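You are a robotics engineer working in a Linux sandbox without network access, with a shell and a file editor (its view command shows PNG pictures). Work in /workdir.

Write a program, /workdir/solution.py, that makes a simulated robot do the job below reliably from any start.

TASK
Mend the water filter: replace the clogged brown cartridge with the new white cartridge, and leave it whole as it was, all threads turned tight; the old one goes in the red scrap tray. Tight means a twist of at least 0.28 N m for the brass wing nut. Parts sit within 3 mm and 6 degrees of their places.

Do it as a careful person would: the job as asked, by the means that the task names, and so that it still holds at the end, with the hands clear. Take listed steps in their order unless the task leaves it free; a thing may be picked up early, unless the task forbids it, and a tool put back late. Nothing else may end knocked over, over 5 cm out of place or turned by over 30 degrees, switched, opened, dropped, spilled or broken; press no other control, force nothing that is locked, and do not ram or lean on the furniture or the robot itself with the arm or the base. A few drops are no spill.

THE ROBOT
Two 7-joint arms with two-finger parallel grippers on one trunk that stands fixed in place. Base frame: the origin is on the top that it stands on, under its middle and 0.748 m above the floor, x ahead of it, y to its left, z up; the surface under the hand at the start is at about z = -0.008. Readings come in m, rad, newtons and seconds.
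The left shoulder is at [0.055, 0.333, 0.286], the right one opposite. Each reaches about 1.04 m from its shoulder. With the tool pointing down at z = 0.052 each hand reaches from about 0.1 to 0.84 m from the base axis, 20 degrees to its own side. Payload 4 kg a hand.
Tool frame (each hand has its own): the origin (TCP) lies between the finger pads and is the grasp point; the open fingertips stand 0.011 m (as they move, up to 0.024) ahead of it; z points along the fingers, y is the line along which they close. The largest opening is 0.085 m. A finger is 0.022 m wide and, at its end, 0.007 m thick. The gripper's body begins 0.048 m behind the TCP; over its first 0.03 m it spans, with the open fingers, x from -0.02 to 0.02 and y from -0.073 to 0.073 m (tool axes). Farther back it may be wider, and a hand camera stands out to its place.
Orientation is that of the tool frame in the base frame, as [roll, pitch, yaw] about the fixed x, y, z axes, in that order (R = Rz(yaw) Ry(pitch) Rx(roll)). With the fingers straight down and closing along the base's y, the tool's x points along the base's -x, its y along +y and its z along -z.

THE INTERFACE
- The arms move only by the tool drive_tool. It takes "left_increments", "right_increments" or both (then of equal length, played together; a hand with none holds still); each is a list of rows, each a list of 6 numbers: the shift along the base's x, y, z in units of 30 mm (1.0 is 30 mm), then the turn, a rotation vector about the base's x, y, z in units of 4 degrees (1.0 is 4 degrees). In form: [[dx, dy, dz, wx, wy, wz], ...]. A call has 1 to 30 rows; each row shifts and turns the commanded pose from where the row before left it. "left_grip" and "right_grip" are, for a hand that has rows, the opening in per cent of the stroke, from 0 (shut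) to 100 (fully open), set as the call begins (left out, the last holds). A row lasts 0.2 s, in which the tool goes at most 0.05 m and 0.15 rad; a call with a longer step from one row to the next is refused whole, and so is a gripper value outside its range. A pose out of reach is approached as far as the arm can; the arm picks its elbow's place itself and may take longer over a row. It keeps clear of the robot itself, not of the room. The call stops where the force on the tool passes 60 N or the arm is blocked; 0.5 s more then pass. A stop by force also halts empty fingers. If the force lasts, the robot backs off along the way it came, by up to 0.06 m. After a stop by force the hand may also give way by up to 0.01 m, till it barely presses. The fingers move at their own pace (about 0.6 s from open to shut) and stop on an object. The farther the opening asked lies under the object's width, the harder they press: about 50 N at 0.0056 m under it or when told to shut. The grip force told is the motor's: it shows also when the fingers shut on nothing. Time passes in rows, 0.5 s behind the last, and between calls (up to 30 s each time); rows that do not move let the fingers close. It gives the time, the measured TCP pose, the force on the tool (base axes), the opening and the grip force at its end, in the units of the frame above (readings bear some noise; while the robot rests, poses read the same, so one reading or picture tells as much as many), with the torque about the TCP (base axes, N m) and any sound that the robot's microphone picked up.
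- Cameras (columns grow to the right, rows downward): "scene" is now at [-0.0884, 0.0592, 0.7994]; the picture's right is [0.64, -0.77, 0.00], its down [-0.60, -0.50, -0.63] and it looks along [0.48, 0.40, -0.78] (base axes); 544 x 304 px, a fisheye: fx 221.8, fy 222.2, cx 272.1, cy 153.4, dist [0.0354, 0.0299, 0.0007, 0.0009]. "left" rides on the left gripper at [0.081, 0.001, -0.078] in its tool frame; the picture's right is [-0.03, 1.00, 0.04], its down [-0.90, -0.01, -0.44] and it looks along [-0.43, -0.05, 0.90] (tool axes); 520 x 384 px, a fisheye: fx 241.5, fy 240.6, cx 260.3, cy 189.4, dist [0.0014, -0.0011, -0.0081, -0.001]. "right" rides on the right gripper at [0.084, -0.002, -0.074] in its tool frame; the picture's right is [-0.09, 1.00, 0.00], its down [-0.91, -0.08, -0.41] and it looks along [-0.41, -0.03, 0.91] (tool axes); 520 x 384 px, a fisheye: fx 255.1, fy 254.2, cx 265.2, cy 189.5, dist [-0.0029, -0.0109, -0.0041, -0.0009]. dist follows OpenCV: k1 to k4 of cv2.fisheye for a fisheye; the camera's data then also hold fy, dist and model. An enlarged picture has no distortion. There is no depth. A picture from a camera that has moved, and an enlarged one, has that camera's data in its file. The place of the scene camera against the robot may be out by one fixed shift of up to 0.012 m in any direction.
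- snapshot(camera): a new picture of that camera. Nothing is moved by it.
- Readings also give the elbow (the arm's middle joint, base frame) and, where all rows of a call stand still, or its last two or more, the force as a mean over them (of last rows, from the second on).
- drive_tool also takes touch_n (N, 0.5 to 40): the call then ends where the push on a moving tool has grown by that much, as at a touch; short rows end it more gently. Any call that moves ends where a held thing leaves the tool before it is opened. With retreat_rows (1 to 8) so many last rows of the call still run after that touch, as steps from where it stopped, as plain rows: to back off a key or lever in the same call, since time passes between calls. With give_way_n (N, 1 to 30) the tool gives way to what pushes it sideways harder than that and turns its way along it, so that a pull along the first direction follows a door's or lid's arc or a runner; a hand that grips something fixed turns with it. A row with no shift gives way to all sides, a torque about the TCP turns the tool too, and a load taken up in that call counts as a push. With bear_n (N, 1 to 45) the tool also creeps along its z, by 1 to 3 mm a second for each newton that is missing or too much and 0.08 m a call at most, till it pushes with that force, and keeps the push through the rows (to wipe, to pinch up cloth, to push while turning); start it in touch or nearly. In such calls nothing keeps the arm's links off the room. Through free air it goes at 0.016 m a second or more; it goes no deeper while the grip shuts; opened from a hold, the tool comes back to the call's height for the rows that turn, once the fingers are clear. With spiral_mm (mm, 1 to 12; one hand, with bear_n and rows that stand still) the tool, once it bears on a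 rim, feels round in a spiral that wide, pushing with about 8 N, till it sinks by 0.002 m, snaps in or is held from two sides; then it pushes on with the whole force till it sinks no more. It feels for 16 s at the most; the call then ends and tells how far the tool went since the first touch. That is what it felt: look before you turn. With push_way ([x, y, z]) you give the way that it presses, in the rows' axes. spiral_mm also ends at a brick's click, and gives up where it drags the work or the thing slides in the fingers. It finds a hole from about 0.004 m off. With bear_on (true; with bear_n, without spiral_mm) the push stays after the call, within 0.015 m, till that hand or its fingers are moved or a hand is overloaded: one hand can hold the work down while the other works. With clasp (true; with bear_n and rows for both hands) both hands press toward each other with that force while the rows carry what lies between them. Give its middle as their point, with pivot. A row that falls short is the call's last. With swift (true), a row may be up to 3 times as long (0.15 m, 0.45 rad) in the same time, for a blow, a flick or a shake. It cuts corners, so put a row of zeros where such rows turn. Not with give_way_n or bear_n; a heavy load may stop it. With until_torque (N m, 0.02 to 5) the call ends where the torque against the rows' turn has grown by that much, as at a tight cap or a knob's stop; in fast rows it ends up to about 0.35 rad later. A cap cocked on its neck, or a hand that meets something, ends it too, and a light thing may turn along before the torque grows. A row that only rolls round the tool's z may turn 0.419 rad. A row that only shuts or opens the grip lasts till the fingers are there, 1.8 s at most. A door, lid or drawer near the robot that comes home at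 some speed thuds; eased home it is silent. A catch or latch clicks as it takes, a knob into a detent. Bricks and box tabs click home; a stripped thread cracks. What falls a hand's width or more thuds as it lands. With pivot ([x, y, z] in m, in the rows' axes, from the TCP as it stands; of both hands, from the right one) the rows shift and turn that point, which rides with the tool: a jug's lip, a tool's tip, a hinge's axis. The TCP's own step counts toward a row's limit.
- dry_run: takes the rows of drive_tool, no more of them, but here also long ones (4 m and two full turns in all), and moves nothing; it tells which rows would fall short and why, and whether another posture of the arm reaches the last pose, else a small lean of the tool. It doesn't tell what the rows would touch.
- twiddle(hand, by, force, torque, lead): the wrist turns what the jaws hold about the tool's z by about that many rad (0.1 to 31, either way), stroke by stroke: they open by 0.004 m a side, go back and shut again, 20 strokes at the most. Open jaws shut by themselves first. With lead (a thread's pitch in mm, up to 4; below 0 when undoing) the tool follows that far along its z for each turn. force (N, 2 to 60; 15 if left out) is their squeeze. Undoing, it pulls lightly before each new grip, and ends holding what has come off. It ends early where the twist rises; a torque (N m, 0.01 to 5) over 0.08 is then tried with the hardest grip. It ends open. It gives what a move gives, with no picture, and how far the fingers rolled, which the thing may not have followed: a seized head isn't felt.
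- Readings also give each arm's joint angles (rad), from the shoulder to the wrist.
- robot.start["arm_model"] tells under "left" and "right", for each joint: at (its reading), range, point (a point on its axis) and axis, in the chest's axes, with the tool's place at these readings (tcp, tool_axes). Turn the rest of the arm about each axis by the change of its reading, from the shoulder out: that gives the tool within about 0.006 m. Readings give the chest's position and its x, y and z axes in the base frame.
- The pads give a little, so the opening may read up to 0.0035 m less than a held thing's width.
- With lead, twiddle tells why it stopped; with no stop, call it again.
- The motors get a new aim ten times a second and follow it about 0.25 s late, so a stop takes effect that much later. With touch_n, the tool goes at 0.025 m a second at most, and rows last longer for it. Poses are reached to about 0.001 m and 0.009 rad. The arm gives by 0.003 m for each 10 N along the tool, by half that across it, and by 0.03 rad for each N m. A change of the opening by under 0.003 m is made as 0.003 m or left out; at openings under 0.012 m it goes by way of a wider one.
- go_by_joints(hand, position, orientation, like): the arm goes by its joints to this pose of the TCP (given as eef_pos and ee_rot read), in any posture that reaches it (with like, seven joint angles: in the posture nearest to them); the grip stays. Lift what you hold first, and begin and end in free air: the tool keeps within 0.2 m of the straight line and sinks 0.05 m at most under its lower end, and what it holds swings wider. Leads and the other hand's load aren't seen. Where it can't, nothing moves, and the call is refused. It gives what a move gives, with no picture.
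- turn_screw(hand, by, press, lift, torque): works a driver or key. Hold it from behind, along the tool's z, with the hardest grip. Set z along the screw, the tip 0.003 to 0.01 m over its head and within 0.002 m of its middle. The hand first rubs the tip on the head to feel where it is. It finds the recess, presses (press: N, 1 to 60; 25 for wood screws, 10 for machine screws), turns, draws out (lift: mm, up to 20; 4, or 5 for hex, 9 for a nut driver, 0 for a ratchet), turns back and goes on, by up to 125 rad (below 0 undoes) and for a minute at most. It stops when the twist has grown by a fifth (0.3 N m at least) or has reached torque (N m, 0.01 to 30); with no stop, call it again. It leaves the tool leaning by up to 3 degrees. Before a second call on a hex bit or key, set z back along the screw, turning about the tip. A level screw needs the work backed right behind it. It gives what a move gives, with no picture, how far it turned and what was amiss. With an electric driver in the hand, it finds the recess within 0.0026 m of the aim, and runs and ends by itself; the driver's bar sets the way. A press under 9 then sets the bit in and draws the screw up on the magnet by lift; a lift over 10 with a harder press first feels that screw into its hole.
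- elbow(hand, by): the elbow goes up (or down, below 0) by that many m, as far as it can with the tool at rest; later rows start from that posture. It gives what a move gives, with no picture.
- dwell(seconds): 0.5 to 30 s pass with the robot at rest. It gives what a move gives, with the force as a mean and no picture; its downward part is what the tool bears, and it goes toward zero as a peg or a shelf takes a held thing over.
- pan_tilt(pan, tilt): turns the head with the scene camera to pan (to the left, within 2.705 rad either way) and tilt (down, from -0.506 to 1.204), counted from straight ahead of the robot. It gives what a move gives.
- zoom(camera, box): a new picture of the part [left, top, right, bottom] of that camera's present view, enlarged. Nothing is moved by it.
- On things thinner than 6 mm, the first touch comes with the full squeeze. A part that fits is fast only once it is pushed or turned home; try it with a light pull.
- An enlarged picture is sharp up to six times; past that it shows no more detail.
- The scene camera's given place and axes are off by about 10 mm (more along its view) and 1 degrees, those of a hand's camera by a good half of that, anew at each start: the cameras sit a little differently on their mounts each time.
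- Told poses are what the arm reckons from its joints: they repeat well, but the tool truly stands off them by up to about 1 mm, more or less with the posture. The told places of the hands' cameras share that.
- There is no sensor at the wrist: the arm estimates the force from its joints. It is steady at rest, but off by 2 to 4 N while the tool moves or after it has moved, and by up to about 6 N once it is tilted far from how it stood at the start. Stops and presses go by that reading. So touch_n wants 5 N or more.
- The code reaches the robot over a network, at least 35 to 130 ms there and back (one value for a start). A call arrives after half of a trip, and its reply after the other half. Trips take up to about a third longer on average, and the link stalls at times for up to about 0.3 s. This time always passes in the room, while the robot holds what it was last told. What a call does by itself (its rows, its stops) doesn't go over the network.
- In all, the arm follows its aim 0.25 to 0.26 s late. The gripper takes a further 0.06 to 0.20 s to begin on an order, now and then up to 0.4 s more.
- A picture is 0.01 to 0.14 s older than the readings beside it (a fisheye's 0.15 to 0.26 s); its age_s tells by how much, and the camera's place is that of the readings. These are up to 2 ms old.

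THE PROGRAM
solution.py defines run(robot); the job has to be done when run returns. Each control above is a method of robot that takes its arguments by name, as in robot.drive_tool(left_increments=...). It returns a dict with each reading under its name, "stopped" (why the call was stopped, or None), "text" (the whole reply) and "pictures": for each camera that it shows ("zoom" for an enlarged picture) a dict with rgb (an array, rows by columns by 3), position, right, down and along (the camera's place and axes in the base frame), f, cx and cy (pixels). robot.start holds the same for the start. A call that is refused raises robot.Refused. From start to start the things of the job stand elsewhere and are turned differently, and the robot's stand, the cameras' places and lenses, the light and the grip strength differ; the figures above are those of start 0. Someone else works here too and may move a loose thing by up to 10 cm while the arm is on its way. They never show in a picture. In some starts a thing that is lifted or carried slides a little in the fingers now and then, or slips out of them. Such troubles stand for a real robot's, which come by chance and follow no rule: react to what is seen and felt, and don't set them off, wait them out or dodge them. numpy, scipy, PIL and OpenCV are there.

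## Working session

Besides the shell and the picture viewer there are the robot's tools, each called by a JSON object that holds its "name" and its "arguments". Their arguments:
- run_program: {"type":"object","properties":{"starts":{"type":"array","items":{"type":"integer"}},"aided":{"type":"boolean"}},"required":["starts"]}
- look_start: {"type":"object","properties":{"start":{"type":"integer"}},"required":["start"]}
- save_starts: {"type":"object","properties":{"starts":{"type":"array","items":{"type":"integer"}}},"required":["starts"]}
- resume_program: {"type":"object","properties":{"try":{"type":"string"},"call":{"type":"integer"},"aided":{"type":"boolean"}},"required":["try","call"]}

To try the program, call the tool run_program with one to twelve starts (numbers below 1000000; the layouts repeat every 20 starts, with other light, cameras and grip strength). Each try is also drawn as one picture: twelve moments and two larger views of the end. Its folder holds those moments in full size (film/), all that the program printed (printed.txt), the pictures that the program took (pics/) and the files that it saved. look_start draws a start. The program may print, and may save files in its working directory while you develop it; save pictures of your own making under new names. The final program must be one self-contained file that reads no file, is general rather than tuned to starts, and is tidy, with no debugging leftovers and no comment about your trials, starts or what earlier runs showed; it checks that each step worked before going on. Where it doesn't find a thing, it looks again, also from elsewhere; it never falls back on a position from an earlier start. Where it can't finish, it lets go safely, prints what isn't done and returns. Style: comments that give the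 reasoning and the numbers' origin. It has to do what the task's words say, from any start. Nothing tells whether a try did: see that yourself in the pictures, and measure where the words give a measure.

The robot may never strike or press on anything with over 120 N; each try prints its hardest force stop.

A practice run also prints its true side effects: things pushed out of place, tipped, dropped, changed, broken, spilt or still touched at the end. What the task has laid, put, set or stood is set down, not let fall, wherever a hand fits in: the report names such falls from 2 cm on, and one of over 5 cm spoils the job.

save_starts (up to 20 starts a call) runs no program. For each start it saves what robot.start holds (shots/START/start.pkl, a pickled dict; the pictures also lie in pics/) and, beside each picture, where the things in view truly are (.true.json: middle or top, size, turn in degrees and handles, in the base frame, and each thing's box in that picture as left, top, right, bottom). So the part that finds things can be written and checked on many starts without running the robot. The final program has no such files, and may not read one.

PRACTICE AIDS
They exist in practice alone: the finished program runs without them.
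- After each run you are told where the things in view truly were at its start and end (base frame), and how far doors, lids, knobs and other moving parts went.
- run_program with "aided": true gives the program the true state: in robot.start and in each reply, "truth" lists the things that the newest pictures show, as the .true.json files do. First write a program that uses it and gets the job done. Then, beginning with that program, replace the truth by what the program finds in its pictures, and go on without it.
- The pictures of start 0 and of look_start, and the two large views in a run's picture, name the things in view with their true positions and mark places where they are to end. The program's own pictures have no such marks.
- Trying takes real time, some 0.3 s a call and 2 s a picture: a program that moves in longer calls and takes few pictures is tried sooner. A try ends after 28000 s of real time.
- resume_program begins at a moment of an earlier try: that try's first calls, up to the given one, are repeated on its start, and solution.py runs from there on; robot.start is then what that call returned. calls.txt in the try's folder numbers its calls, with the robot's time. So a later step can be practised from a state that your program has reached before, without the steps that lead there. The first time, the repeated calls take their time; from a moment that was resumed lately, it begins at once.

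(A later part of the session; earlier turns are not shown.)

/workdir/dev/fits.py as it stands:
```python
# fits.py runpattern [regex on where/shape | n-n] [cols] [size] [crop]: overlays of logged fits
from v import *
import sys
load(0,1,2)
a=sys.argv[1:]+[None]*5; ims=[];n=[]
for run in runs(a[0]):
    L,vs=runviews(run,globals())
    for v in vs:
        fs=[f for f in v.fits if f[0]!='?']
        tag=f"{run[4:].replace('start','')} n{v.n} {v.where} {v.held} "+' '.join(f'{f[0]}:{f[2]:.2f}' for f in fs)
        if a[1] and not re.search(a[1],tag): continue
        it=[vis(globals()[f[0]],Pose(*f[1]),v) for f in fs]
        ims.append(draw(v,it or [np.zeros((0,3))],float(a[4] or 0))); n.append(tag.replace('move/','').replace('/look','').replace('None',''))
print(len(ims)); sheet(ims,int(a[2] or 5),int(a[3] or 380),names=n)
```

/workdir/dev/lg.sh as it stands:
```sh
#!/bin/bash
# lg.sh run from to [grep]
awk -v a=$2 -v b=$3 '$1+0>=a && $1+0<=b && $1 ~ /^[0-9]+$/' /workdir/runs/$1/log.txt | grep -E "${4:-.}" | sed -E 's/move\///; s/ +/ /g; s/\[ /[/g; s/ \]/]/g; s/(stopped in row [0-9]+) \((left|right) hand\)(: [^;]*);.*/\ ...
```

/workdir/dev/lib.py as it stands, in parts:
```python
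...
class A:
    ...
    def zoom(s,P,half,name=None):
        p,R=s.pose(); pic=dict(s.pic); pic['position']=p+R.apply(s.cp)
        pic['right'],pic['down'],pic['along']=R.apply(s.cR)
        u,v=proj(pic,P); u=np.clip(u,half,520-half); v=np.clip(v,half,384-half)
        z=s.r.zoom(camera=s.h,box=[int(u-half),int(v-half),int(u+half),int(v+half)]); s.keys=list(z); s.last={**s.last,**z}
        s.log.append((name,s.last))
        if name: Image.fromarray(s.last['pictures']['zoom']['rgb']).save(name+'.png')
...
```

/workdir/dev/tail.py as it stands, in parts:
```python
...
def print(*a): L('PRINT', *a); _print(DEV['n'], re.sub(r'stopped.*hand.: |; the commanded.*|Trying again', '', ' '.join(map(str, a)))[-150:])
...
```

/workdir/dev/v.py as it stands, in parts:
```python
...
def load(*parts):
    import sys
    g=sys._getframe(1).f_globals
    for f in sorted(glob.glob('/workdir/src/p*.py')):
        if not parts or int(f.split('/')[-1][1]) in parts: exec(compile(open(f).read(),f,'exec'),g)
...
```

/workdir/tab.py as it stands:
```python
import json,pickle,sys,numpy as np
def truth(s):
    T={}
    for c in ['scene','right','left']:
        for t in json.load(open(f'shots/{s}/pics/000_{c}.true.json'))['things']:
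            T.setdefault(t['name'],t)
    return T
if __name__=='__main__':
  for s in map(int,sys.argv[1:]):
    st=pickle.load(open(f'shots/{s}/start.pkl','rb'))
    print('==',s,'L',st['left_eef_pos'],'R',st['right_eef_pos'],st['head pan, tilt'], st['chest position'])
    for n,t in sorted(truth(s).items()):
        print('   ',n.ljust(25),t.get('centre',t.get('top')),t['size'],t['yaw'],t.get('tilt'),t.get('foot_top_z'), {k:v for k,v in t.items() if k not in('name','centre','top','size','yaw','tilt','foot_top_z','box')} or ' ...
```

```bash
cd /workdir && python tab.py $(seq 0 19) | head -150
```

```text
== 0 L [0.3204, 0.4392, 0.4276] R [0.3742, 0.0377, 0.3453] [0.691, 0.892] [0.0001, 0.0001, 0.2858]
    black sealing cap         [0.37, 0.236, 0.131] [0.043, 0.043, 0.024] -146.0 0 [0.119, 0.142] 
    bore scrap                [0.589, 0.36, -0.004] [0.165, 0.123] -140.0 None None 
    brass wing nut            [0.37, 0.236, 0.18] [0.037, 0.017, 0.022] -146.0 0 [0.169, 0.19] 
    clear filter dome         [0.37, 0.236, 0.103] [0.08, 0.08, 0.132] -146.0 0 [0.036, 0.169] 
    clogged brown cartridge   [0.37, 0.236, 0.082] [0.053, 0.053, 0.09] -146.0 0 [0.036, 0.127] 
    leaflet                   [0.498, -0.083, 0.119] [0.4, 0.184, 0.253] -162.0 0 [-0.008, 0.245] 
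    white cartridge           [0.13, 0.24, 0.037] [0.053, 0.053, 0.09] 86.0 0 [-0.008, 0.083] 
== 1 L [0.3663, 0.0872, 0.4175] R [0.3149, -0.2049, 0.4261] [-0.093, 1.012] [0.0, 0.0001, 0.2859]
    black sealing cap         [0.299, -0.041, 0.131] [0.043, 0.043, 0.024] -91.0 0 [0.119, 0.143] 
    bore scrap                [0.297, 0.209, -0.004] [0.147, 0.133] -87.0 None None 
    brass wing nut            [0.299, -0.041, 0.18] [0.038, 0.017, 0.022] -91.0 0 [0.169, 0.191] 
    clear filter dome         [0.299, -0.041, 0.102] [0.08, 0.08, 0.133] -91.0 0 [0.036, 0.169] 
    clogged brown cartridge   [0.299, -0.041, 0.081] [0.053, 0.053, 0.091] -91.0 0 [0.036, 0.127] 
    leaflet                   [0.579, -0.007, 0.124] [0.42, 0.193, 0.265] -105.0 0 [-0.008, 0.257] 
    red scrap tray            [0.297, 0.209, 0.007] [0.153, 0.139, 0.03] -87.0 0 [-0.008, 0.022] 
    white cartridge           [0.292, -0.2, 0.037] [0.053, 0.053, 0.091] -159.0 0 [-0.008, 0.082] 
== 2 L [0.4289, 0.1644, 0.3604] R [0.3388, -0.1632, 0.474] [0.23, 0.817] [-0.0001, 0.0001, 0.2858]
    black sealing cap         [0.289, -0.019, 0.14] [0.047, 0.047, 0.026] -87.0 0 [0.127, 0.153] 
    bore scrap                [0.292, 0.235, -0.006] [0.15, 0.128] -80.0 None None 
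    brass wing nut            [0.289, -0.019, 0.195] [0.04, 0.018, 0.023] -61.0 0 [0.183, 0.206] 
    clear filter dome         [0.289, -0.019, 0.11] [0.086, 0.086, 0.143] -87.0 0 [0.038, 0.181] 
    clogged brown cartridge   [0.289, -0.019, 0.087] [0.057, 0.057, 0.098] -87.0 0 [0.038, 0.136] 
    leaflet                   [0.504, 0.001, 0.127] [0.435, 0.199, 0.275] -95.0 0 [-0.01, 0.265] 
    red scrap tray            [0.292, 0.235, 0.006] [0.156, 0.135, 0.032] -80.0 0 [-0.01, 0.022] 
    white cartridge           [0.285, -0.23, 0.039] [0.057, 0.057, 0.098] -70.0 0 [-0.01, 0.088] 
== 3 L [0.3735, 0.0455, 0.4678] R [0.3076, -0.2161, 0.4801] [-0.443, 1.03] [-0.0001, -0.0, 0.2857]
    black sealing cap         [0.322, -0.114, 0.138] [0.045, 0.045, 0.025] -79.0 0 [0.126, 0.15] 
    bore scrap                [0.267, 0.151, -0.002] [0.159, 0.122] -82.0 None None 
    brass wing nut            [0.322, -0.114, 0.19] [0.039, 0.017, 0.022] 180.0 0 [0.179, 0.201] 
    clear filter dome         [0.322, -0.114, 0.109] [0.083, 0.083, 0.138] -79.0 0 [0.04, 0.178] 
    clogged brown cartridge   [0.322, -0.114, 0.087] [0.055, 0.055, 0.094] -79.0 0 [0.04, 0.134] 
    white cartridge           [0.207, -0.174, 0.041] [0.055, 0.055, 0.094] 147.0 0 [-0.006, 0.088] 
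== 4 L [0.4154, 0.5247, 0.3867] R [0.3763, 0.0074, 0.4079] [0.977, 1.201] [-0.0001, -0.0, 0.2858]
    black sealing cap         [0.336, 0.176, 0.123] [0.041, 0.041, 0.022] -138.0 0 [0.112, 0.134] 
    bore scrap                [0.521, 0.346, -0.003] [0.144, 0.117] -120.0 None None 
    brass wing nut            [0.336, 0.176, 0.169] [0.035, 0.016, 0.02] -138.0 0 [0.159, 0.179] 
    clear filter dome         [0.336, 0.176, 0.096] [0.075, 0.075, 0.125] -138.0 0 [0.034, 0.159] 
    clogged brown cartridge   [0.336, 0.176, 0.077] [0.05, 0.05, 0.085] -138.0 0 [0.034, 0.119] 
    leaflet                   [0.594, -0.025, 0.131] [0.438, 0.201, 0.277] -126.0 0 [-0.008, 0.269] 
    red scrap tray            [0.521, 0.346, 0.008] [0.149, 0.122, 0.032] -120.0 0 [-0.008, 0.024] 
    white cartridge           [0.171, 0.064, 0.035] [0.05, 0.05, 0.085] 52.0 0 [-0.008, 0.078] 
== 5 L [0.3462, 0.149, 0.4093] R [0.3267, -0.1864, 0.3848] [-0.079, 1.126] [0.0001, -0.0, 0.2858]
    black sealing cap         [0.259, -0.026, 0.133] [0.043, 0.043, 0.024] -101.0 0 [0.121, 0.144] 
    bore scrap                [0.327, 0.232, -0.002] [0.149, 0.134] -84.0 None None 
    brass wing nut            [0.259, -0.026, 0.182] [0.037, 0.017, 0.022] -101.0 0 [0.171, 0.192] 
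    clear filter dome         [0.259, -0.026, 0.105] [0.079, 0.079, 0.132] -101.0 0 [0.038, 0.171] 
    clogged brown cartridge   [0.259, -0.026, 0.084] [0.053, 0.053, 0.09] -101.0 0 [0.038, 0.129] 
    leaflet                   [0.564, -0.125, 0.125] [0.414, 0.19, 0.262] -92.0 0 [-0.006, 0.256] 
    red scrap tray            [0.327, 0.232, 0.009] [0.155, 0.14, 0.029] -84.0 0 [-0.006, 0.023] 
    white cartridge           [0.184, -0.228, 0.039] [0.053, 0.053, 0.09] -156.0 0 [-0.006, 0.085] 
== 6 L [0.3695, 0.2739, 0.3803] R [0.3691, -0.07, 0.3507] [0.661, 1.028] [0.0001, -0.0, 0.2857]
    black sealing cap         [0.503, 0.077, 0.135] [0.044, 0.044, 0.024] -177.0 0 [0.123, 0.147] 
    bore scrap                [0.753, 0.087, -0.002] [0.145, 0.124] 165.0 None None 
    brass wing nut            [0.503, 0.077, 0.186] [0.038, 0.017, 0.022] -41.0 0 [0.175, 0.197] 
    clear filter dome         [0.503, 0.077, 0.106] [0.081, 0.081, 0.135] -177.0 0 [0.039, 0.174] 
    clogged brown cartridge   [0.503, 0.077, 0.085] [0.054, 0.054, 0.092] -177.0 0 [0.039, 0.131] 
    leaflet                   [0.431, -0.188, 0.123] [0.408, 0.187, 0.258] -167.0 0 [-0.006, 0.252] 
    white cartridge           [0.416, 0.196, 0.04] [0.054, 0.054, 0.092] -158.0 0 [-0.006, 0.086] 
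== 7 L [0.3618, 0.103, 0.4246] R [0.3029, -0.2225, 0.4627] [0.602, 1.201] [0.0, 0.0, 0.2858]
    black sealing cap         [0.238, -0.056, 0.147] [0.047, 0.047, 0.026] -87.0 0 [0.134, 0.159] 
    bore scrap                [0.195, 0.206, 0.001] [0.158, 0.127] -74.0 None None 
    brass wing nut            [0.238, -0.056, 0.202] [0.04, 0.018, 0.023] 134.0 0 [0.19, 0.213] 
    clear filter dome         [0.238, -0.056, 0.116] [0.086, 0.086, 0.143] -87.0 0 [0.044, 0.188] 
    clogged brown cartridge   [0.238, -0.056, 0.093] [0.057, 0.057, 0.098] -87.0 0 [0.044, 0.142] 
    leaflet                   [0.574, -0.082, 0.137] [0.446, 0.204, 0.281] -90.0 0 [-0.003, 0.278] 
    white cartridge           [0.212, -0.2, 0.045] [0.057, 0.057, 0.098] -61.0 0 [-0.003, 0.094] 
== 8 L [0.3655, 0.0896, 0.4436] R [0.3713, -0.2716, 0.3748] [0.054, 1.033] [-0.0001, -0.0001, 0.286]
    black sealing cap         [0.266, -0.088, 0.131] [0.042, 0.042, 0.023] -89.0 0 [0.12, 0.142] 
    bore scrap                [0.243, 0.188, 0.001] [0.146, 0.12] -72.0 None None 
    brass wing nut            [0.266, -0.088, 0.179] [0.036, 0.016, 0.021] -142.0 0 [0.169, 0.19] 
    clear filter dome         [0.266, -0.088, 0.104] [0.077, 0.077, 0.128] -89.0 0 [0.04, 0.168] 
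    clogged brown cartridge   [0.266, -0.088, 0.084] [0.051, 0.051, 0.087] -89.0 0 [0.04, 0.127] 
    leaflet                   [0.535, -0.042, 0.129] [0.416, 0.191, 0.263] -101.0 0 [-0.003, 0.26] 
    white cartridge           [0.065, -0.219, 0.041] [0.051, 0.051, 0.087] 16.0 0 [-0.003, 0.085] 
== 9 L [0.4238, 0.176, 0.3739] R [0.3351, -0.1707, 0.4342] [-0.003, 1.164] [-0.0001, 0.0, 0.286]
    black sealing cap         [0.22, -0.027, 0.135] [0.044, 0.044, 0.024] -89.0 0 [0.123, 0.147] 
    bore scrap                [0.228, 0.217, -0.001] [0.146, 0.125] -105.0 None None 
    brass wing nut            [0.22, -0.027, 0.186] [0.038, 0.017, 0.022] 93.0 0 [0.175, 0.197] 
    clear filter dome         [0.22, -0.027, 0.107] [0.08, 0.08, 0.134] -89.0 0 [0.04, 0.173] 
    clogged brown cartridge   [0.22, -0.027, 0.085] [0.054, 0.054, 0.091] -89.0 0 [0.04, 0.131] 
    leaflet                   [0.517, -0.105, 0.135] [0.441, 0.202, 0.279] -92.0 0 [-0.005, 0.274] 
    red scrap tray            [0.228, 0.217, 0.011] [0.152, 0.131, 0.031] -105.0 0 [-0.005, 0.026] 
    white cartridge           [0.242, -0.169, 0.041] [0.054, 0.054, 0.091] -115.0 0 [-0.005, 0.086] 
== 10 L [0.3598, 0.109, 0.3971] R [0.3301, -0.18, 0.3871] [0.447, 1.201] [0.0002, -0.0001, 0.2858]
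    black sealing cap         [0.31, -0.037, 0.125] [0.042, 0.042, 0.023] -85.0 0 [0.113, 0.136] 
    bore scrap                [0.308, 0.205, -0.006] [0.145, 0.13] -82.0 None None 
    brass wing nut            [0.31, -0.037, 0.172] [0.036, 0.016, 0.021] -85.0 0 [0.162, 0.183] 
    clear filter dome         [0.31, -0.037, 0.098] [0.077, 0.077, 0.129] -85.0 0 [0.033, 0.162] 
    clogged brown cartridge   [0.31, -0.037, 0.077] [0.052, 0.052, 0.088] -85.0 0 [0.033, 0.121] 
    leaflet                   [0.616, -0.13, 0.119] [0.406, 0.186, 0.257] -105.0 0 [-0.01, 0.247] 
    red scrap tray            [0.308, 0.205, 0.006] [0.151, 0.136, 0.031] -82.0 0 [-0.01, 0.021] 
    white cartridge           [0.287, -0.232, 0.034] [0.052, 0.052, 0.088] 127.0 0 [-0.01, 0.078] 
== 11 L [0.3346, 0.1712, 0.4032] R [0.4106, -0.205, 0.3798] [-0.309, 1.201] [0.0002, 0.0, 0.2856]
    black sealing cap         [0.573, 0.001, 0.14] [0.045, 0.045, 0.024] -179.0 0 [0.128, 0.152] 
    bore scrap                [0.844, 0.028, 0.0] [0.165, 0.124] 172.0 None None 
    brass wing nut            [0.573, 0.001, 0.191] [0.039, 0.017, 0.022] -17.0 0 [0.18, 0.202] 
    clear filter dome         [0.573, 0.001, 0.111] [0.082, 0.082, 0.137] -179.0 0 [0.042, 0.179] 
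    clogged brown cartridge   [0.573, 0.001, 0.089] [0.055, 0.055, 0.094] -179.0 0 [0.042, 0.136] 
    leaflet                   [0.535, -0.294, 0.138] [0.448, 0.206, 0.283] -180.0 0 [-0.003, 0.28] 
    white cartridge           [0.426, -0.011, 0.043] [0.055, 0.055, 0.094] -75.0 0 [-0.003, 0.09] 
== 12 L [0.4543, 0.0706, 0.3792] R [0.3631, -0.2819, 0.4024] [-0.227, 1.145] [-0.0, 0.0003, 0.2857]
    black sealing cap         [0.279, -0.071, 0.128] [0.041, 0.041, 0.023] -87.0 0 [0.116, 0.139] 
    bore scrap                [0.241, 0.178, -0.001] [0.161, 0.118] -74.0 None None 
    brass wing nut            [0.279, -0.071, 0.176] [0.036, 0.016, 0.021] 13.0 0 [0.166, 0.186] 
    clear filter dome         [0.279, -0.071, 0.101] [0.076, 0.076, 0.127] -87.0 0 [0.037, 0.164] 
    clogged brown cartridge   [0.279, -0.071, 0.081] [0.051, 0.051, 0.087] -87.0 0 [0.037, 0.124] 
    leaflet                   [0.556, -0.158, 0.121] [0.397, 0.182, 0.251] -92.0 0 [-0.005, 0.246] 
    red scrap tray            [0.241, 0.178, 0.01] [0.167, 0.124, 0.03] -74.0 0 [-0.005, 0.025] 
    white cartridge           [0.342, -0.228, 0.038] [0.051, 0.051, 0.087] -58.0 0 [-0.005, 0.082] 
== 13 L [0.2897, 0.3571, 0.4785] R [0.3693, 0.0721, 0.4093] [0.812, 1.201] [-0.0002, 0.0001, 0.2858]
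    black sealing cap         [0.362, 0.185, 0.14] [0.046, 0.046, 0.025] -148.0 0 [0.127, 0.152] 
    bore scrap                [0.573, 0.321, -0.004] [0.154, 0.122] -164.0 None None 
    brass wing nut            [0.362, 0.185, 0.192] [0.04, 0.018, 0.023] -148.0 0 [0.18, 0.203] 
    clear filter dome         [0.362, 0.185, 0.11] [0.085, 0.085, 0.141] -148.0 0 [0.039, 0.18] 
    clogged brown cartridge   [0.362, 0.185, 0.087] [0.056, 0.056, 0.096] -148.0 0 [0.039, 0.136] 
    leaflet                   [0.513, -0.048, 0.127] [0.425, 0.195, 0.268] -138.0 0 [-0.008, 0.261] 
    white cartridge           [0.329, 0.35, 0.04] [0.056, 0.056, 0.096] -88.0 0 [-0.008, 0.088] 
== 14 L [0.3523, 0.1333, 0.3977] R [0.4219, -0.1828, 0.3647] [-0.546, 1.201] [-0.0, -0.0001, 0.2858]
    black sealing cap         [0.319, -0.022, 0.144] [0.047, 0.047, 0.026] -85.0 0 [0.131, 0.157] 
    bore scrap                [0.319, 0.252, -0.002] [0.163, 0.119] -91.0 None None 
    brass wing nut            [0.319, -0.022, 0.198] [0.041, 0.018, 0.024] -85.0 0 [0.186, 0.209] 
    clear filter dome         [0.319, -0.022, 0.114] [0.087, 0.087, 0.144] -85.0 0 [0.042, 0.186] 
    clogged brown cartridge   [0.319, -0.022, 0.091] [0.058, 0.058, 0.098] -85.0 0 [0.042, 0.14] 
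    leaflet                   [0.671, -0.049, 0.117] [0.392, 0.18, 0.248] -100.0 0 [-0.006, 0.241] 
    red scrap tray            [0.319, 0.252, 0.009] [0.169, 0.124, 0.03] -91.0 0 [-0.006, 0.024] 
    white cartridge           [0.137, -0.234, 0.043] [0.058, 0.058, 0.098] -63.0 0 [-0.006, 0.092] 
== 15 L [0.3597, 0.1099, 0.3679] R [0.3972, -0.2317, 0.3679] [0.426, 1.201] [-0.0002, -0.0, 0.2858]
    black sealing cap         [0.289, -0.018, 0.148] [0.047, 0.047, 0.025] -85.0 0 [0.136, 0.161] 
    bore scrap                [0.272, 0.254, 0.003] [0.161, 0.127] -89.0 None None 
    brass wing nut            [0.289, -0.018, 0.201] [0.04, 0.018, 0.023] -1.0 0 [0.19, 0.213] 
    clear filter dome         [0.289, -0.018, 0.118] [0.086, 0.086, 0.143] -85.0 0 [0.047, 0.189] 
    clogged brown cartridge   [0.289, -0.018, 0.095] [0.057, 0.057, 0.097] -85.0 0 [0.047, 0.144] 
    leaflet                   [0.57, -0.067, 0.138] [0.44, 0.202, 0.278] -88.0 0 [-0.001, 0.277] 
    red scrap tray            [0.272, 0.254, 0.013] [0.167, 0.133, 0.029] -89.0 0 [-0.001, 0.028] 
    white cartridge           [0.353, -0.289, 0.048] [0.057, 0.057, 0.097] -16.0 0 [-0.001, 0.096] 
== 16 L [0.3282, 0.182, 0.3942] R [0.3542, -0.1271, 0.4474] [0.368, 0.977] [0.0, -0.0001, 0.2858]
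    black sealing cap         [0.463, 0.026, 0.136] [0.044, 0.044, 0.024] -176.0 0 [0.124, 0.148] 
    bore scrap                [0.701, 0.05, -0.002] [0.166, 0.127] -164.0 None None 
    brass wing nut            [0.463, 0.026, 0.186] [0.038, 0.017, 0.022] -176.0 0 [0.175, 0.197] 
    clear filter dome         [0.463, 0.026, 0.107] [0.081, 0.081, 0.135] -176.0 0 [0.04, 0.175] 
    clogged brown cartridge   [0.463, 0.026, 0.086] [0.054, 0.054, 0.092] -176.0 0 [0.04, 0.132] 
    leaflet                   [0.396, -0.328, 0.132] [0.434, 0.199, 0.274] -164.0 0 [-0.005, 0.269] 
    white cartridge           [0.442, 0.114, 0.041] [0.054, 0.054, 0.092] -83.0 0 [-0.005, 0.087] 
== 17 L [0.3621, 0.1007, 0.3768] R [0.3522, -0.1316, 0.4611] [0.621, 0.899] [0.0001, 0.0, 0.2859]
    black sealing cap         [0.267, -0.024, 0.13] [0.042, 0.042, 0.023] -76.0 0 [0.118, 0.141] 
    bore scrap                [0.199, 0.219, -0.001] [0.166, 0.121] -76.0 None None 
    brass wing nut            [0.267, -0.024, 0.177] [0.036, 0.016, 0.021] -76.0 0 [0.167, 0.188] 
    clear filter dome         [0.267, -0.024, 0.102] [0.077, 0.077, 0.129] -76.0 0 [0.038, 0.167] 
    clogged brown cartridge   [0.267, -0.024, 0.082] [0.052, 0.052, 0.088] -76.0 0 [0.038, 0.126] 
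```

```bash
cd /workdir && ls runs/019_start109 runs/019_start109/film && for r in 100 104 106 109 111 112 113 114; do echo == $r; tail -n 14 runs/019_start$r/printed.txt | cut -c1-130; done
```

```text
runs/019_start109:
calls.txt
film
film.png
log.pkl
log.txt
pics
printed.txt
solution.py

runs/019_start109/film:
00_0s.png
01_31s.png
02_49s.png
03_74s.png
04_98s.png
05_124s.png
06_149s.png
07_189s.png
08_241s.png
09_304s.png
10_359s.png
11_426s.png
== 100
340 : the held thing left the tool
364 : the right arm fell short
373 : the right arm fell short
377 : the right arm fell short
379 : the right arm fell short
381 : the right arm fell short
383 : the right arm fell short
392 : the right arm fell short
396 : the right arm fell short
397 , line 1281, in move
    raise Mishap(f"the {part.name} could not be put {goal}")
<run_path>.Mishap: the new cartridge could not be put on the filter

end 397 711.9
== 104
149 : the held thing left the tool
157 : the dome is not where it should be
end 428 759.7
== 106
145 : the held thing left the tool
217 : the held thing left the tool
end 430 743.9
== 109
145 : the held thing left the tool
159 : the dome is not where it should be
175 : the dome is not where it should be
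186 : the dome is not where it should be
195 : the right arm fell short
210 : the right arm fell short
215 : a place is out of the right arm's reach
231 : the dome is not where it should be
234 ^^^^^^^^^^^^
  File "solution.py", line 557, in drive
    raise Mishap(f"the {self.side} arm fell short")
<run_path>.Mishap: the right arm fell short

end 234 425.6
== 111
end 380 672.4
== 112
99 : something is in the way to the wing nut
111 : something is in the way to the wing nut
123 : something is in the way to the wing nut
135 : something is in the way to the wing nut
147 : something is in the way to the wing nut
159 : something is in the way to the wing nut
171 : something is in the way to the wing nut
183 : something is in the way to the wing nut
195 : something is in the way to the wing nut
198 on.py", line 1281, in move
    raise Mishap(f"the {part.name} could not be put {goal}")
<run_path>.Mishap: the wing nut could not be put on the table

end 198 426.3
== 113
349 : the wing nut is not where it should be
400 : the right arm fell short
450 : the right arm fell short
500 : the right arm fell short
550 : the right arm fell short
600 : the right arm fell short
650 : the right arm fell short
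700 : the right arm fell short
751 : the right arm fell short
753 n.py", line 1281, in move
    raise Mishap(f"the {part.name} could not be put {goal}")
<run_path>.Mishap: the wing nut could not be put on the filter

end 753 2719.6
== 114
313 : the wing nut is not where it should be
end 398 734.1
```

View /workdir/runs/019_start109/film.png

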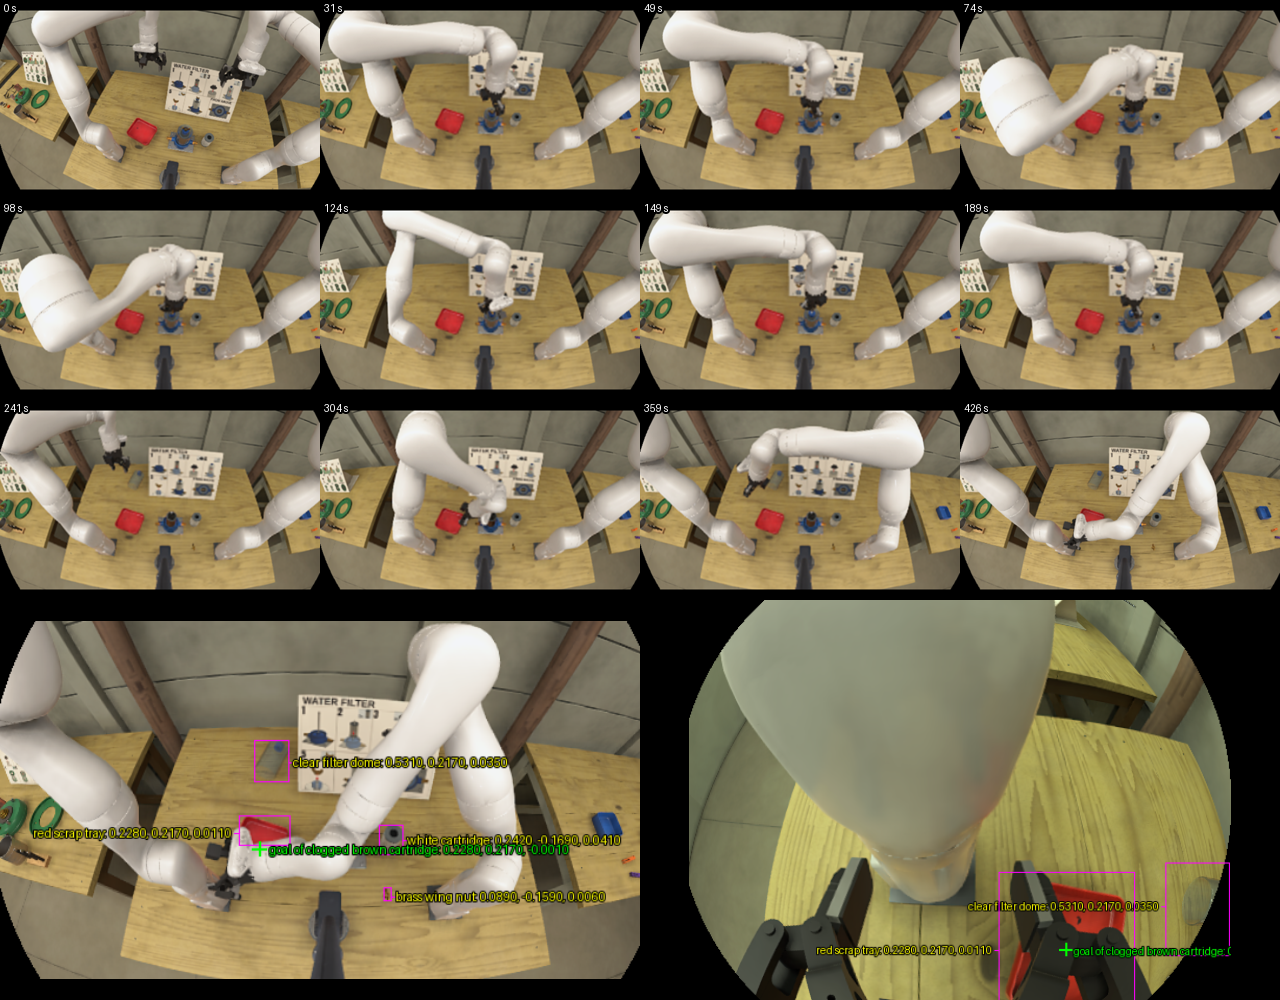

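```bash
cd /workdir && dev/lg.sh 019_start112 70 100 | tail -40; echo; dev/lg.sh 019_start113 335 352;  echo; dev/lg.sh 019_start109 138 150; echo;  dev/lg.sh 019_start100 332 342
```

```text
70 take/grasp/unscrew/regrip/grip l [278.7 -70.4 196.2] F [1 1 0] T -0.15 w 50.5 held[0 1 17] tilt0 yaw-22 
71 take/grasp/unscrew/regrip/spin l [279.6 -69.8 196.3] F [2 2 0] T -0.14 w 50.5 held[1 -1 17] tilt0 yaw-22 
72 take/grasp/unscrew/regrip/close_on/grip l [279.4 -70. 196.2] F [4 0 0] T -0.14 w 14.9 held[1 -1 17] tilt0 yaw-22 
73 take/grasp/unscrew/spin l [278.6 -70.7 196.7] F [4 2 0] T -0.18 w 14.9 held[0 0 17] tilt0 yaw-22 
74 take/grasp/unscrew/nut_is_free l [278.5 -70.7 196.7] F [6 0 -9] T -0.16 w 14.9 held[0 0 17] tilt0 yaw-22 
75 take/grasp/unscrew/nut_is_free l [278.5 -70.7 196.7] F [4 -1 0] T -0.15 w 14.9 held[0 0 17] tilt0 yaw-22 
76 take/grasp/unscrew/regrip/grip l [279. -69.9 196.9] F [2 0 -1] T -0.14 w 50.5 held[0 1 17] tilt0 yaw-22 
77 take/grasp/unscrew/regrip/spin l [279.2 -70.1 197.] F [1 0 -1] T -0.11 w 50.5 held[1 -1 17] tilt0 yaw-22 
78 take/grasp/unscrew/regrip/close_on/grip l [279.1 -70.3 196.9] F [1 0 -1] T -0.16 w 14.9 held[0 -1 17] tilt0 yaw-22 
79 take/grasp/unscrew/spin l [278.8 -70.2 197.5] F [3 1 -1] T -0.12 w 14.9 held[0 1 17] tilt0 yaw-22 
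80 take/grasp/unscrew/nut_is_free l [278.7 -70.3 197.5] F [5 0 -10] T -0.08 w 14.9 held[0 1 17] tilt0 yaw-22 
81 take/grasp/unscrew/nut_is_free l [278.7 -70.3 197.5] F [4 1 -1] T -0.08 w 14.9 held[0 1 17] tilt0 yaw-22 
82 take/grasp/unscrew/regrip/grip l [278.4 -69.7 197.8] F [0 -1 -1] T -0.11 w 50.5 held[0 1 17] tilt0 yaw-22 
83 take/grasp/unscrew/regrip/spin l [279.3 -70. 198.] F [2 0 0] T -0.17 w 50.5 held[1 -1 17] tilt0 yaw-22 
84 take/grasp/unscrew/regrip/close_on/grip l [279. -70.1 197.8] F [2 0 0] T -0.18 w 14.9 held[0 -1 17] tilt0 yaw-22 
85 take/grasp/unscrew/spin l [278.5 -70.7 199.1] F [5 1 1] T -0.08 w 14.9 held[0 1 17] tilt0 yaw-22 
86 take/grasp/unscrew/nut_is_free l [278.6 -70.3 202.4] F [1 -1 0] T -0.11 w 14.9 held[0 1 17] tilt0 yaw-22 
87 take/grasp/move l [278.7 -70.4 233.2] F [1 1 -3] T 0.04 w 14.9 held[0 0 17] tilt0 yaw-22 
88 set_down/search/overlook/travel/swing l [177.9 -49. 248.] F [1 1 -1] T -0.09 w 0.0 held[4 -23 246] tilt121 yaw-8 heard: thud stopped (left hand): the held thing left the tool; the command
88 PRINT Trying again: stopped (left hand): the held thing left the tool; the commanded pose is now the measured one
89 recover l [177.7 -48.9 247.9] F [1 1 -2] T -0.1 w 0.0 held[4 -24 246] tilt121 yaw-8 
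90 recover/grip l [177.8 -48.9 247.8] F [1 1 -2] T -0.12 w 49.6 
91 recover/rise/move l [177.8 -48.6 250.8] F [2 1 -2] T -0.09 w 49.6 
92 find/search/overlook/travel/swing l [166.3 -10.5 276.7] F [1 0 0] T -0.19 w 49.6 
93 find/search/overlook/look l [166.2 -10.5 276.4] F [1 0 0] T -0.16 w 49.6 
94 FIT update/spot CARTRIDGE [251.2 -115.2 -6.4] tilt 0.0 s 0.934 share 0.27
94 FIT find/spot NUT [192.9 -53.9 7.4] tilt 123.0 s 0.934 share 0.76
95 take_fallen/grasp/travel/swing/swing l [188.9 -34.9 263.3] F [0 1 -1] T -0.07 w 49.6 
96 take_fallen/grasp/travel/swing/swing l [214. -58.1 251.2] F [0 1 -1] T -0.23 w 49.6 
97 take_fallen/grasp/grip l [214.4 -58.3 251.4] F [0 1 -1] T -0.22 w 68.5 
98 take_fallen/grasp/lower/move l [214.4 -58.3 123.] F [-1 1 0] T -0.06 w 68.5 stopped in row 29: TOUCH
99 take_fallen/grasp/lower/move l [214.6 -58.4 122.7] F [0 0 -1] T -0.01 w 68.5 stopped in row 3: TOUCH
99 PRINT Trying again: something is in the way to the wing nut
100 recover l [214.3 -58.4 123.] F [0 0 0] T -0.06 w 68.5 

335 fit_on/bring/travel/rise/move l [202.4 -14.4 251.9] F [0 -1 0] T -0.14 w 16.3 held[0 -1 17] tilt0 yaw22 
336 fit_on/bring/travel/swing l [211.8 -8.6 252.1] F [-1 0 1] T -0.06 w 0.0 held[-1 -26 251] tilt90 yaw-17 heard: thud stopped (left hand): the held thing left the tool; the commanded pose i
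336 PRINT Trying again: stopped (left hand): the held thing left the tool; the commanded pose is now the measured one
337 recover l [212. -8.4 252.1] F [-1 0 1] T -0.06 w 0.0 held[0 -26 251] tilt90 yaw-17 
338 recover/grip l [212. -8.5 252.1] F [-1 0 1] T -0.07 w 51.1 
339 recover/rise/move l [211.8 -8.1 268.4] F [-1 -1 1] T -0.08 w 51.1 
340 find/search/overlook/travel/swing l [196.1 28.6 274.2] F [-2 0 1] T 0.11 w 51.1 
341 find/search/overlook/look l [196.1 28.5 274.1] F [-2 0 1] T 0.11 w 51.1 
342 FIT find/spot NUT [228.2 -10. 1.] tilt 90.0 s 1.034 share 0.73
343 take_fallen/use/raise_arm/swing l [401.8 538. 785.6] F [2 -2 0] T 0.38 w 51.1 
344 take_fallen/grasp/travel/swing r [238.4 -22.8 268.5] F [1 1 2] T 0.12 w 85.1 
345 take_fallen/grasp/grip r [238.3 -23. 268.1] F [0 0 2] T 0.11 w 72.5 
346 take_fallen/grasp/lower/move r [238.6 -22.3 120.9] F [0 0 2] T 0.14 w 72.5 
347 take_fallen/grasp/lower/move r [238.7 -22.8 47.5] F [1 -2 1] T 0.04 w 72.5 
348 take_fallen/grasp/sight/look r [238.7 -22.8 47.9] F [1 -2 1] T 0.04 w 72.5 
349 FIT grasp/sight NUT [227.6 -11.3 0.8] tilt 90.0 s 1.034 share 0.24
349 PRINT Trying again: the wing nut is not where it should be
350 recover r [238.7 -22.8 47.9] F [1 -2 1] T 0.03 w 72.5 
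351 recover/grip r [238.7 -22.8 47.8] F [1 -2 1] T 0.04 w 72.5 
352 recover/rise/move r [238.2 -23.9 270.1] F [0 0 0] T -0.07 w 72.5 

138 take/grasp/lower/move l [443.4 241.2 162.5] F [0 3 0] T 0.12 w 68.0 
139 take/grasp/sight/look l [443.3 241.2 162.5] F [0 3 0] T 0.12 w 68.0 
140 FIT grasp/sight DOME [442.6 241.7 -4.3] tilt 0.0 s 0.983 share 0.9
141 take/grasp/move l [442.5 241.2 162.5] F [0 3 0] T 0.08 w 68.0 
142 take/grasp/lower/move l [442.3 241.6 135.6] F [1 3 1] T 0.14 w 68.0 
143 take/grasp/close_on/grip l [442.3 241.6 135.7] F [1 2 1] T 0.15 w 33.2 
144 take/grasp/move l [442.4 242.2 166.] F [1 2 -1] T -0.08 w 33.2 held[0 0 73] tilt0 yaw-20 
145 set_down/search/overlook/travel/rise/move l [442.4 241.5 355.] F [-1 3 2] T 0.08 w 0.0 held[33 1 282] tilt26 yaw-12 heard: thud stopped in row 10: the held thing left the tool
145 PRINT Trying again: stopped in row 10: the held thing left the tool
146 recover l [442.5 241.5 354.6] F [-1 3 1] T 0.12 w 0.0 held[94 4 317] tilt90 yaw89 
147 recover/grip l [442.4 241.5 355.1] F [-1 2 1] T 0.05 w 68.0 
148 find/search/overlook/travel/swing l [403.7 250.1 275.5] F [2 0 2] T 0.16 w 68.0 
149 find/search/overlook/look l [403.9 250. 275.6] F [2 0 2] T 0.16 w 68.0 
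150 FIT find/spot DOME [330.1 387.5 36.6] tilt 90.0 s 0.983 share 0.55

332 FIT grasp/sight CARTRIDGE [254.6 276.1 19.1] tilt 90.0 s 0.977 share 0.88
333 take_fallen/grasp/move r [249.6 339.5 80.6] F [0 0 0] T -0.11 w 84.8 
334 take_fallen/grasp/grip r [249.6 339.5 80.4] F [-1 0 0] T -0.1 w 64.8 
335 take_fallen/grasp/lower/move r [249.7 339.8 41.5] F [-1 0 0] T -0.05 w 64.8 
336 take_fallen/grasp/lower/move r [250.1 339.8 31.6] F [0 0 1] T -0.03 w 64.8 
337 take_fallen/grasp/close_on/grip r [250.2 339.7 31.8] F [0 -1 2] T -0.03 w 52.8 
338 take_fallen/grasp/move r [250.1 339.4 62.5] F [0 0 -1] T -0.09 w 52.8 held[-18 0 13] tilt90 yaw-83 
339 set_down/search/overlook/travel/rise/move r [250.2 339.4 185.2] F [0 0 -2] T 0.04 w 52.8 held[-18 0 13] tilt90 yaw88 
340 set_down/search/overlook/travel/swing r [224.3 280.1 246.6] F [-1 1 2] T 0.03 w 0.0 held[-59 26 202] tilt41 yaw-8 heard: thud stopped (right hand): the held thing left the tool; the comm
340 PRINT Trying again: stopped (right hand): the held thing left the tool; the commanded pose is now the measured one
341 recover r [224.3 280.2 244.] F [0 0 0] T 0.0 w 0.0 held[-91 40 224] tilt90 yaw-66 
342 recover/grip r [224.3 280.2 243.7] F [0 0 0] T -0.01 w 85.2 
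```

```bash
cd /workdir && dev/lg.sh 019_start109 118 138; cat runs/019_start109/printed.txt | head -5; for r in runs/01[6-9]*; do grep -H "PRINT" $r/log.txt | sed -E 's/runs\///; s/\/log.txt: */ /; s/Trying again: //; s/stopped[^:]*: //; s/;.*//' | awk '{$3="";$4=""; print}' | uniq -f2 | head -4 | cut -c1-90; done
```

```text
118 take/grasp/lower/move l [220. -26.5 180.2] F [0 3 0] T 0.19 w 68.0 
119 take/grasp/close_on/grip l [220.1 -26.6 180.5] F [0 3 0] T 0.19 w 33.2 
120 take/grasp/move l [220.1 -27.2 210.9] F [0 2 -2] T -0.1 w 33.2 held[1 0 74] tilt0 yaw-23 
121 set_down/search/overlook/travel/rise/move l [220.1 -26.7 356.5] F [-1 2 -2] T -0.01 w 33.2 held[0 0 73] tilt0 yaw-23 
122 set_down/search/overlook/travel/swing l [354.2 262.8 355.8] F [0 0 0] T 0.07 w 33.2 held[1 1 74] tilt0 yaw-23 
123 set_down/search/overlook/look l [354.3 262.4 355.7] F [0 1 0] T 0.07 w 33.2 held[1 0 74] tilt0 yaw-24 
125 set_down/bring/travel/swing l [442.2 242.4 356.1] F [0 4 0] T 0.02 w 33.2 held[1 0 74] tilt0 yaw-24 
126 set_down/check_hold/look l [441.8 242.4 356.3] F [0 3 0] T 0.03 w 33.2 held[0 1 74] tilt0 yaw-24 
127 FIT set_down/check_hold DOME [0.5 0. 140.1] tilt 179.9 s 0.983 share 0.86
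128 set_down/lower/move l [442.1 241.6 205.7] F [-1 3 -1] T 0.05 w 33.2 held[1 0 74] tilt0 yaw-24 
129 set_down/lower/move l [441.4 241.3 185.7] F [0 3 0] T 0.2 w 0.0 held[15 -17 115] tilt18 yaw-20 stopped in row 4: the held thing left the tool
129 PRINT Trying again: stopped in row 4: the held thing left the tool
130 recover l [441.3 241.3 185.7] F [0 3 0] T 0.2 w 0.0 held[1 0 124] tilt0 yaw-20 
131 recover/grip l [441.3 241.3 185.6] F [0 3 0] T 0.2 w 68.0 
132 recover/rise/move l [441.3 241.5 260.6] F [-2 1 2] T 0.11 w 68.0 
133 find/search/overlook/travel/swing l [401.9 250.4 276.3] F [0 2 1] T 0.17 w 68.0 
134 find/search/overlook/look l [402.2 250.3 276.] F [0 2 0] T 0.17 w 68.0 
135 FIT find/spot DOME [443.6 241.6 -3.9] tilt 0.0 s 0.983 share 0.98
136 take/grasp/travel/swing l [443.4 241.6 260.3] F [0 2 0] T 0.1 w 68.0 
137 take/grasp/grip l [443.3 241.6 260.4] F [-1 2 0] T 0.1 w 68.0 
138 take/grasp/lower/move l [443.4 241.2 162.5] F [0 3 0] T 0.12 w 68.0 
80 : the held thing left the tool
129 : the held thing left the tool
145 : the held thing left the tool
159 : the dome is not where it should be
175 : the dome is not where it should be
016_start101 209   e "solution.py", line 794, in sight
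016_start102 138   ed}")
016_start111 190   e "solution.py", line 794, in sight
017_start100 168   the left arm stopped in row 4 (left hand): the held thing left the tool
017_start100 187   the left arm stopped in row 10 (left hand): the held thing left the too
017_start100 207   the left arm stopped (left hand): the held thing left the tool
017_start100 211   ^^^^^^^^^^
017_start102 230   the left arm stopped in row 11 (left hand): the held thing left the too
017_start102 330   the left arm stopped (left hand): the held thing left the tool
017_start104 25   olution.py", line 763, in measure_filter
017_start105 270   the left arm stopped in row 6 (left hand): the held thing left the tool
017_start106 136   the left arm stopped in row 6 (left hand): the held thing left the tool
017_start106 270   ~~~~~~~~~~~~^^
017_start109 177   the old cartridge sits badly in the fingers
017_start111 265   in swing
017_start116 220   ~~~~~~~~~~~~^^
018_start100 3   ^^^^^^^^^^^^^
018_start104 3   ^^^^^^^^^^^^^
018_start106 3   ^^^^^^^^^^^^
018_start109 3   ^^^^^^^^^^^^
018_start111 3   ^^^^^^^^^^^^
018_start116 232   the new cartridge is not where it should be
019_start100 114   the held thing left the tool
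019_start100 166   the right arm fell short
019_start100 321   the held thing left the tool
019_start100 364   the right arm fell short
019_start104 149   the held thing left the tool
019_start104 157   the dome is not where it should be
019_start106 145   the held thing left the tool
019_start109 80   the held thing left the tool
019_start109 159   the dome is not where it should be
019_start109 195   the right arm fell short
019_start109 215   a place is out of the right arm's reach
019_start112 88   the held thing left the tool
019_start112 99   something is in the way to the wing nut
019_start112 198   on.py", line 1281, in move
019_start113 140   the held thing left the tool
019_start113 349   the wing nut is not where it should be
019_start113 400   the right arm fell short
019_start113 753   n.py", line 1281, in move
019_start114 313   the wing nut is not where it should be
```

```bash
cd /workdir && for r in runs/01[5-9]*; do grep -H "MOVED" $r/log.txt | sed -E 's/runs\///; s/\/log.txt: */ /; s/ +/ /g' | head -5 | cut -c1-150; done; grep -h REFUSED runs/01[7-9]*/log.txt | sed -E 's/^ *[0-9]+ +[0-9.]+ //' | sort | uniq -c | cut -c1-260; python - <<'E'
import pickle,numpy as np
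st=pickle.load(open('/workdir/shots/0/start.pkl','rb'))
print({k:np.round(v,2).tolist() for k,v in st['arm_model']['left'].items() if k in('range',)})
from PIL import Image
import glob
print(Image.open(sorted(glob.glob('/workdir/runs/019_start100/pics/*zoom.png'))[5]).size)
E
```

```text
017_start109 202 362.2 MOVED clogged brown cartridge [0.223, 0.215, 0.048] -> [0.22, 0.214, 0.045] tilt 0
018_start116 230 373.1 MOVED white cartridge [0.442, 0.114, 0.041] -> [0.534, 0.135, 0.041] tilt 1
019_start100 188 341.4 MOVED brass wing nut [0.287, -0.038, 0.232] -> [0.288, -0.045, 0.003] tilt 0
019_start100 201 382.4 MOVED leaflet [0.499, -0.083, 0.119] -> [0.509, -0.088, 0.119] tilt 0
019_start100 359 667.8 MOVED white cartridge [0.261, 0.189, 0.019] -> [0.265, 0.19, 0.019] tilt 90
019_start114 311 560.8 MOVED brass wing nut [0.474, 0.05, 0.005] -> [0.408, 0.065, 0.005] tilt 0
     96 REFUSED go_by_joints it found no way there; nothing moved
{'range': [[-3.05, 3.05], [-2.2, 2.2], [-3.05, 3.05], [0.03, 2.53], [-3.05, 3.05], [-2.04, 2.04], [-3.05, 3.05]]}
(520, 520)
```

```bash
cd /workdir/dev && python fits.py '019_start1[01][0923]' 'take_fallen|n(94|150|342) .*find' 4 380
```

```text
13
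```

View /workdir/pics/m.png

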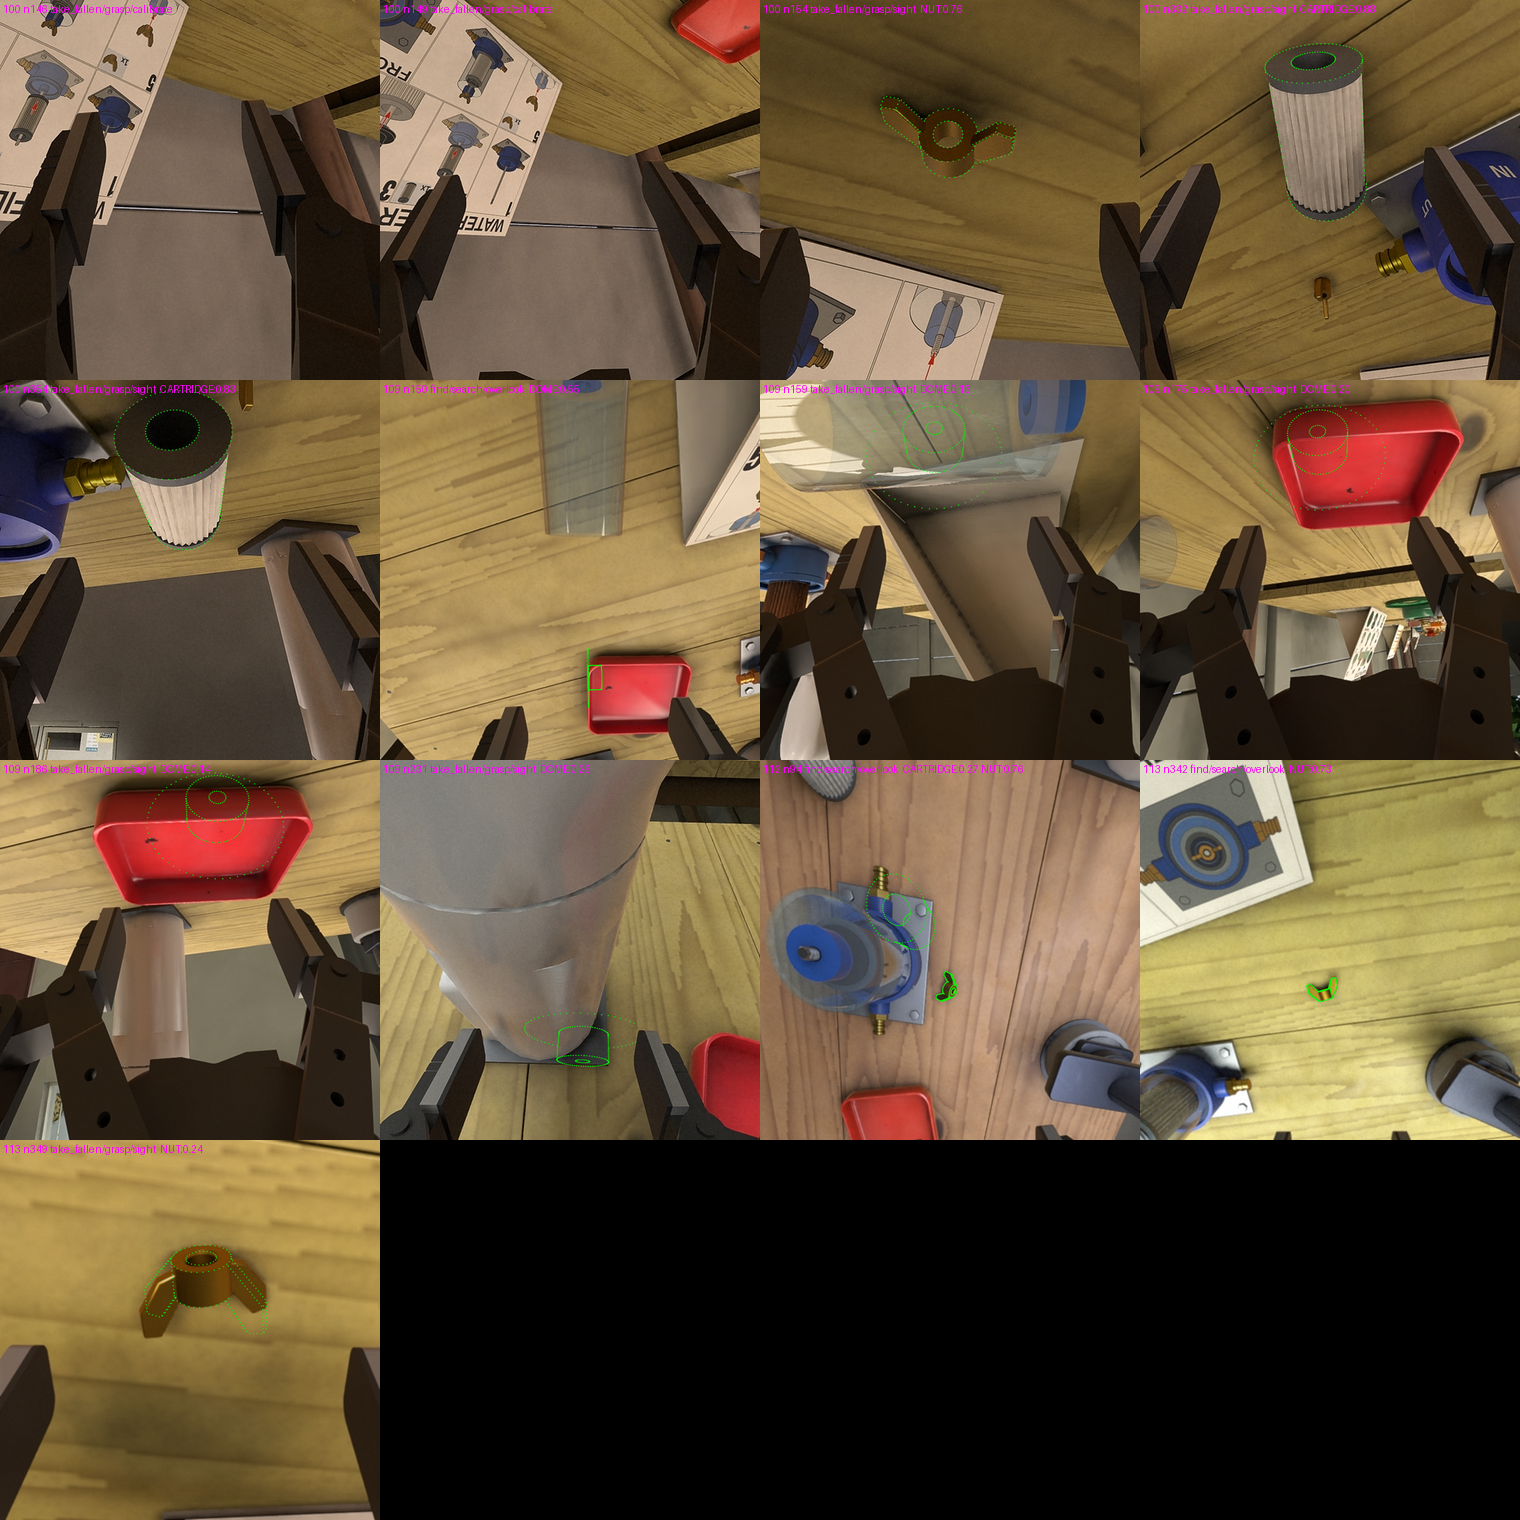

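```bash
cd /workdir && grep -hoE "[a-z_/]*raise_arm[a-z_/]*" runs/01[789]*/log.txt | sed 's/.*raise_arm/raise_arm/' | sort | uniq -c; grep -B1 -A2 REFUSED runs/019_start1{04,06,11,14}/log.txt runs/018_start116/log.txt | cut -c1-190 | head -20; cp -r src src_v2
```

```text
     12 raise_arm
     81 raise_arm/swing
      2 raise_arm/swing/swing/swing
      7 raise_arm/swing/swing/swing/swing
     20 raise_arm/swing/swing/swing/swing/move
```

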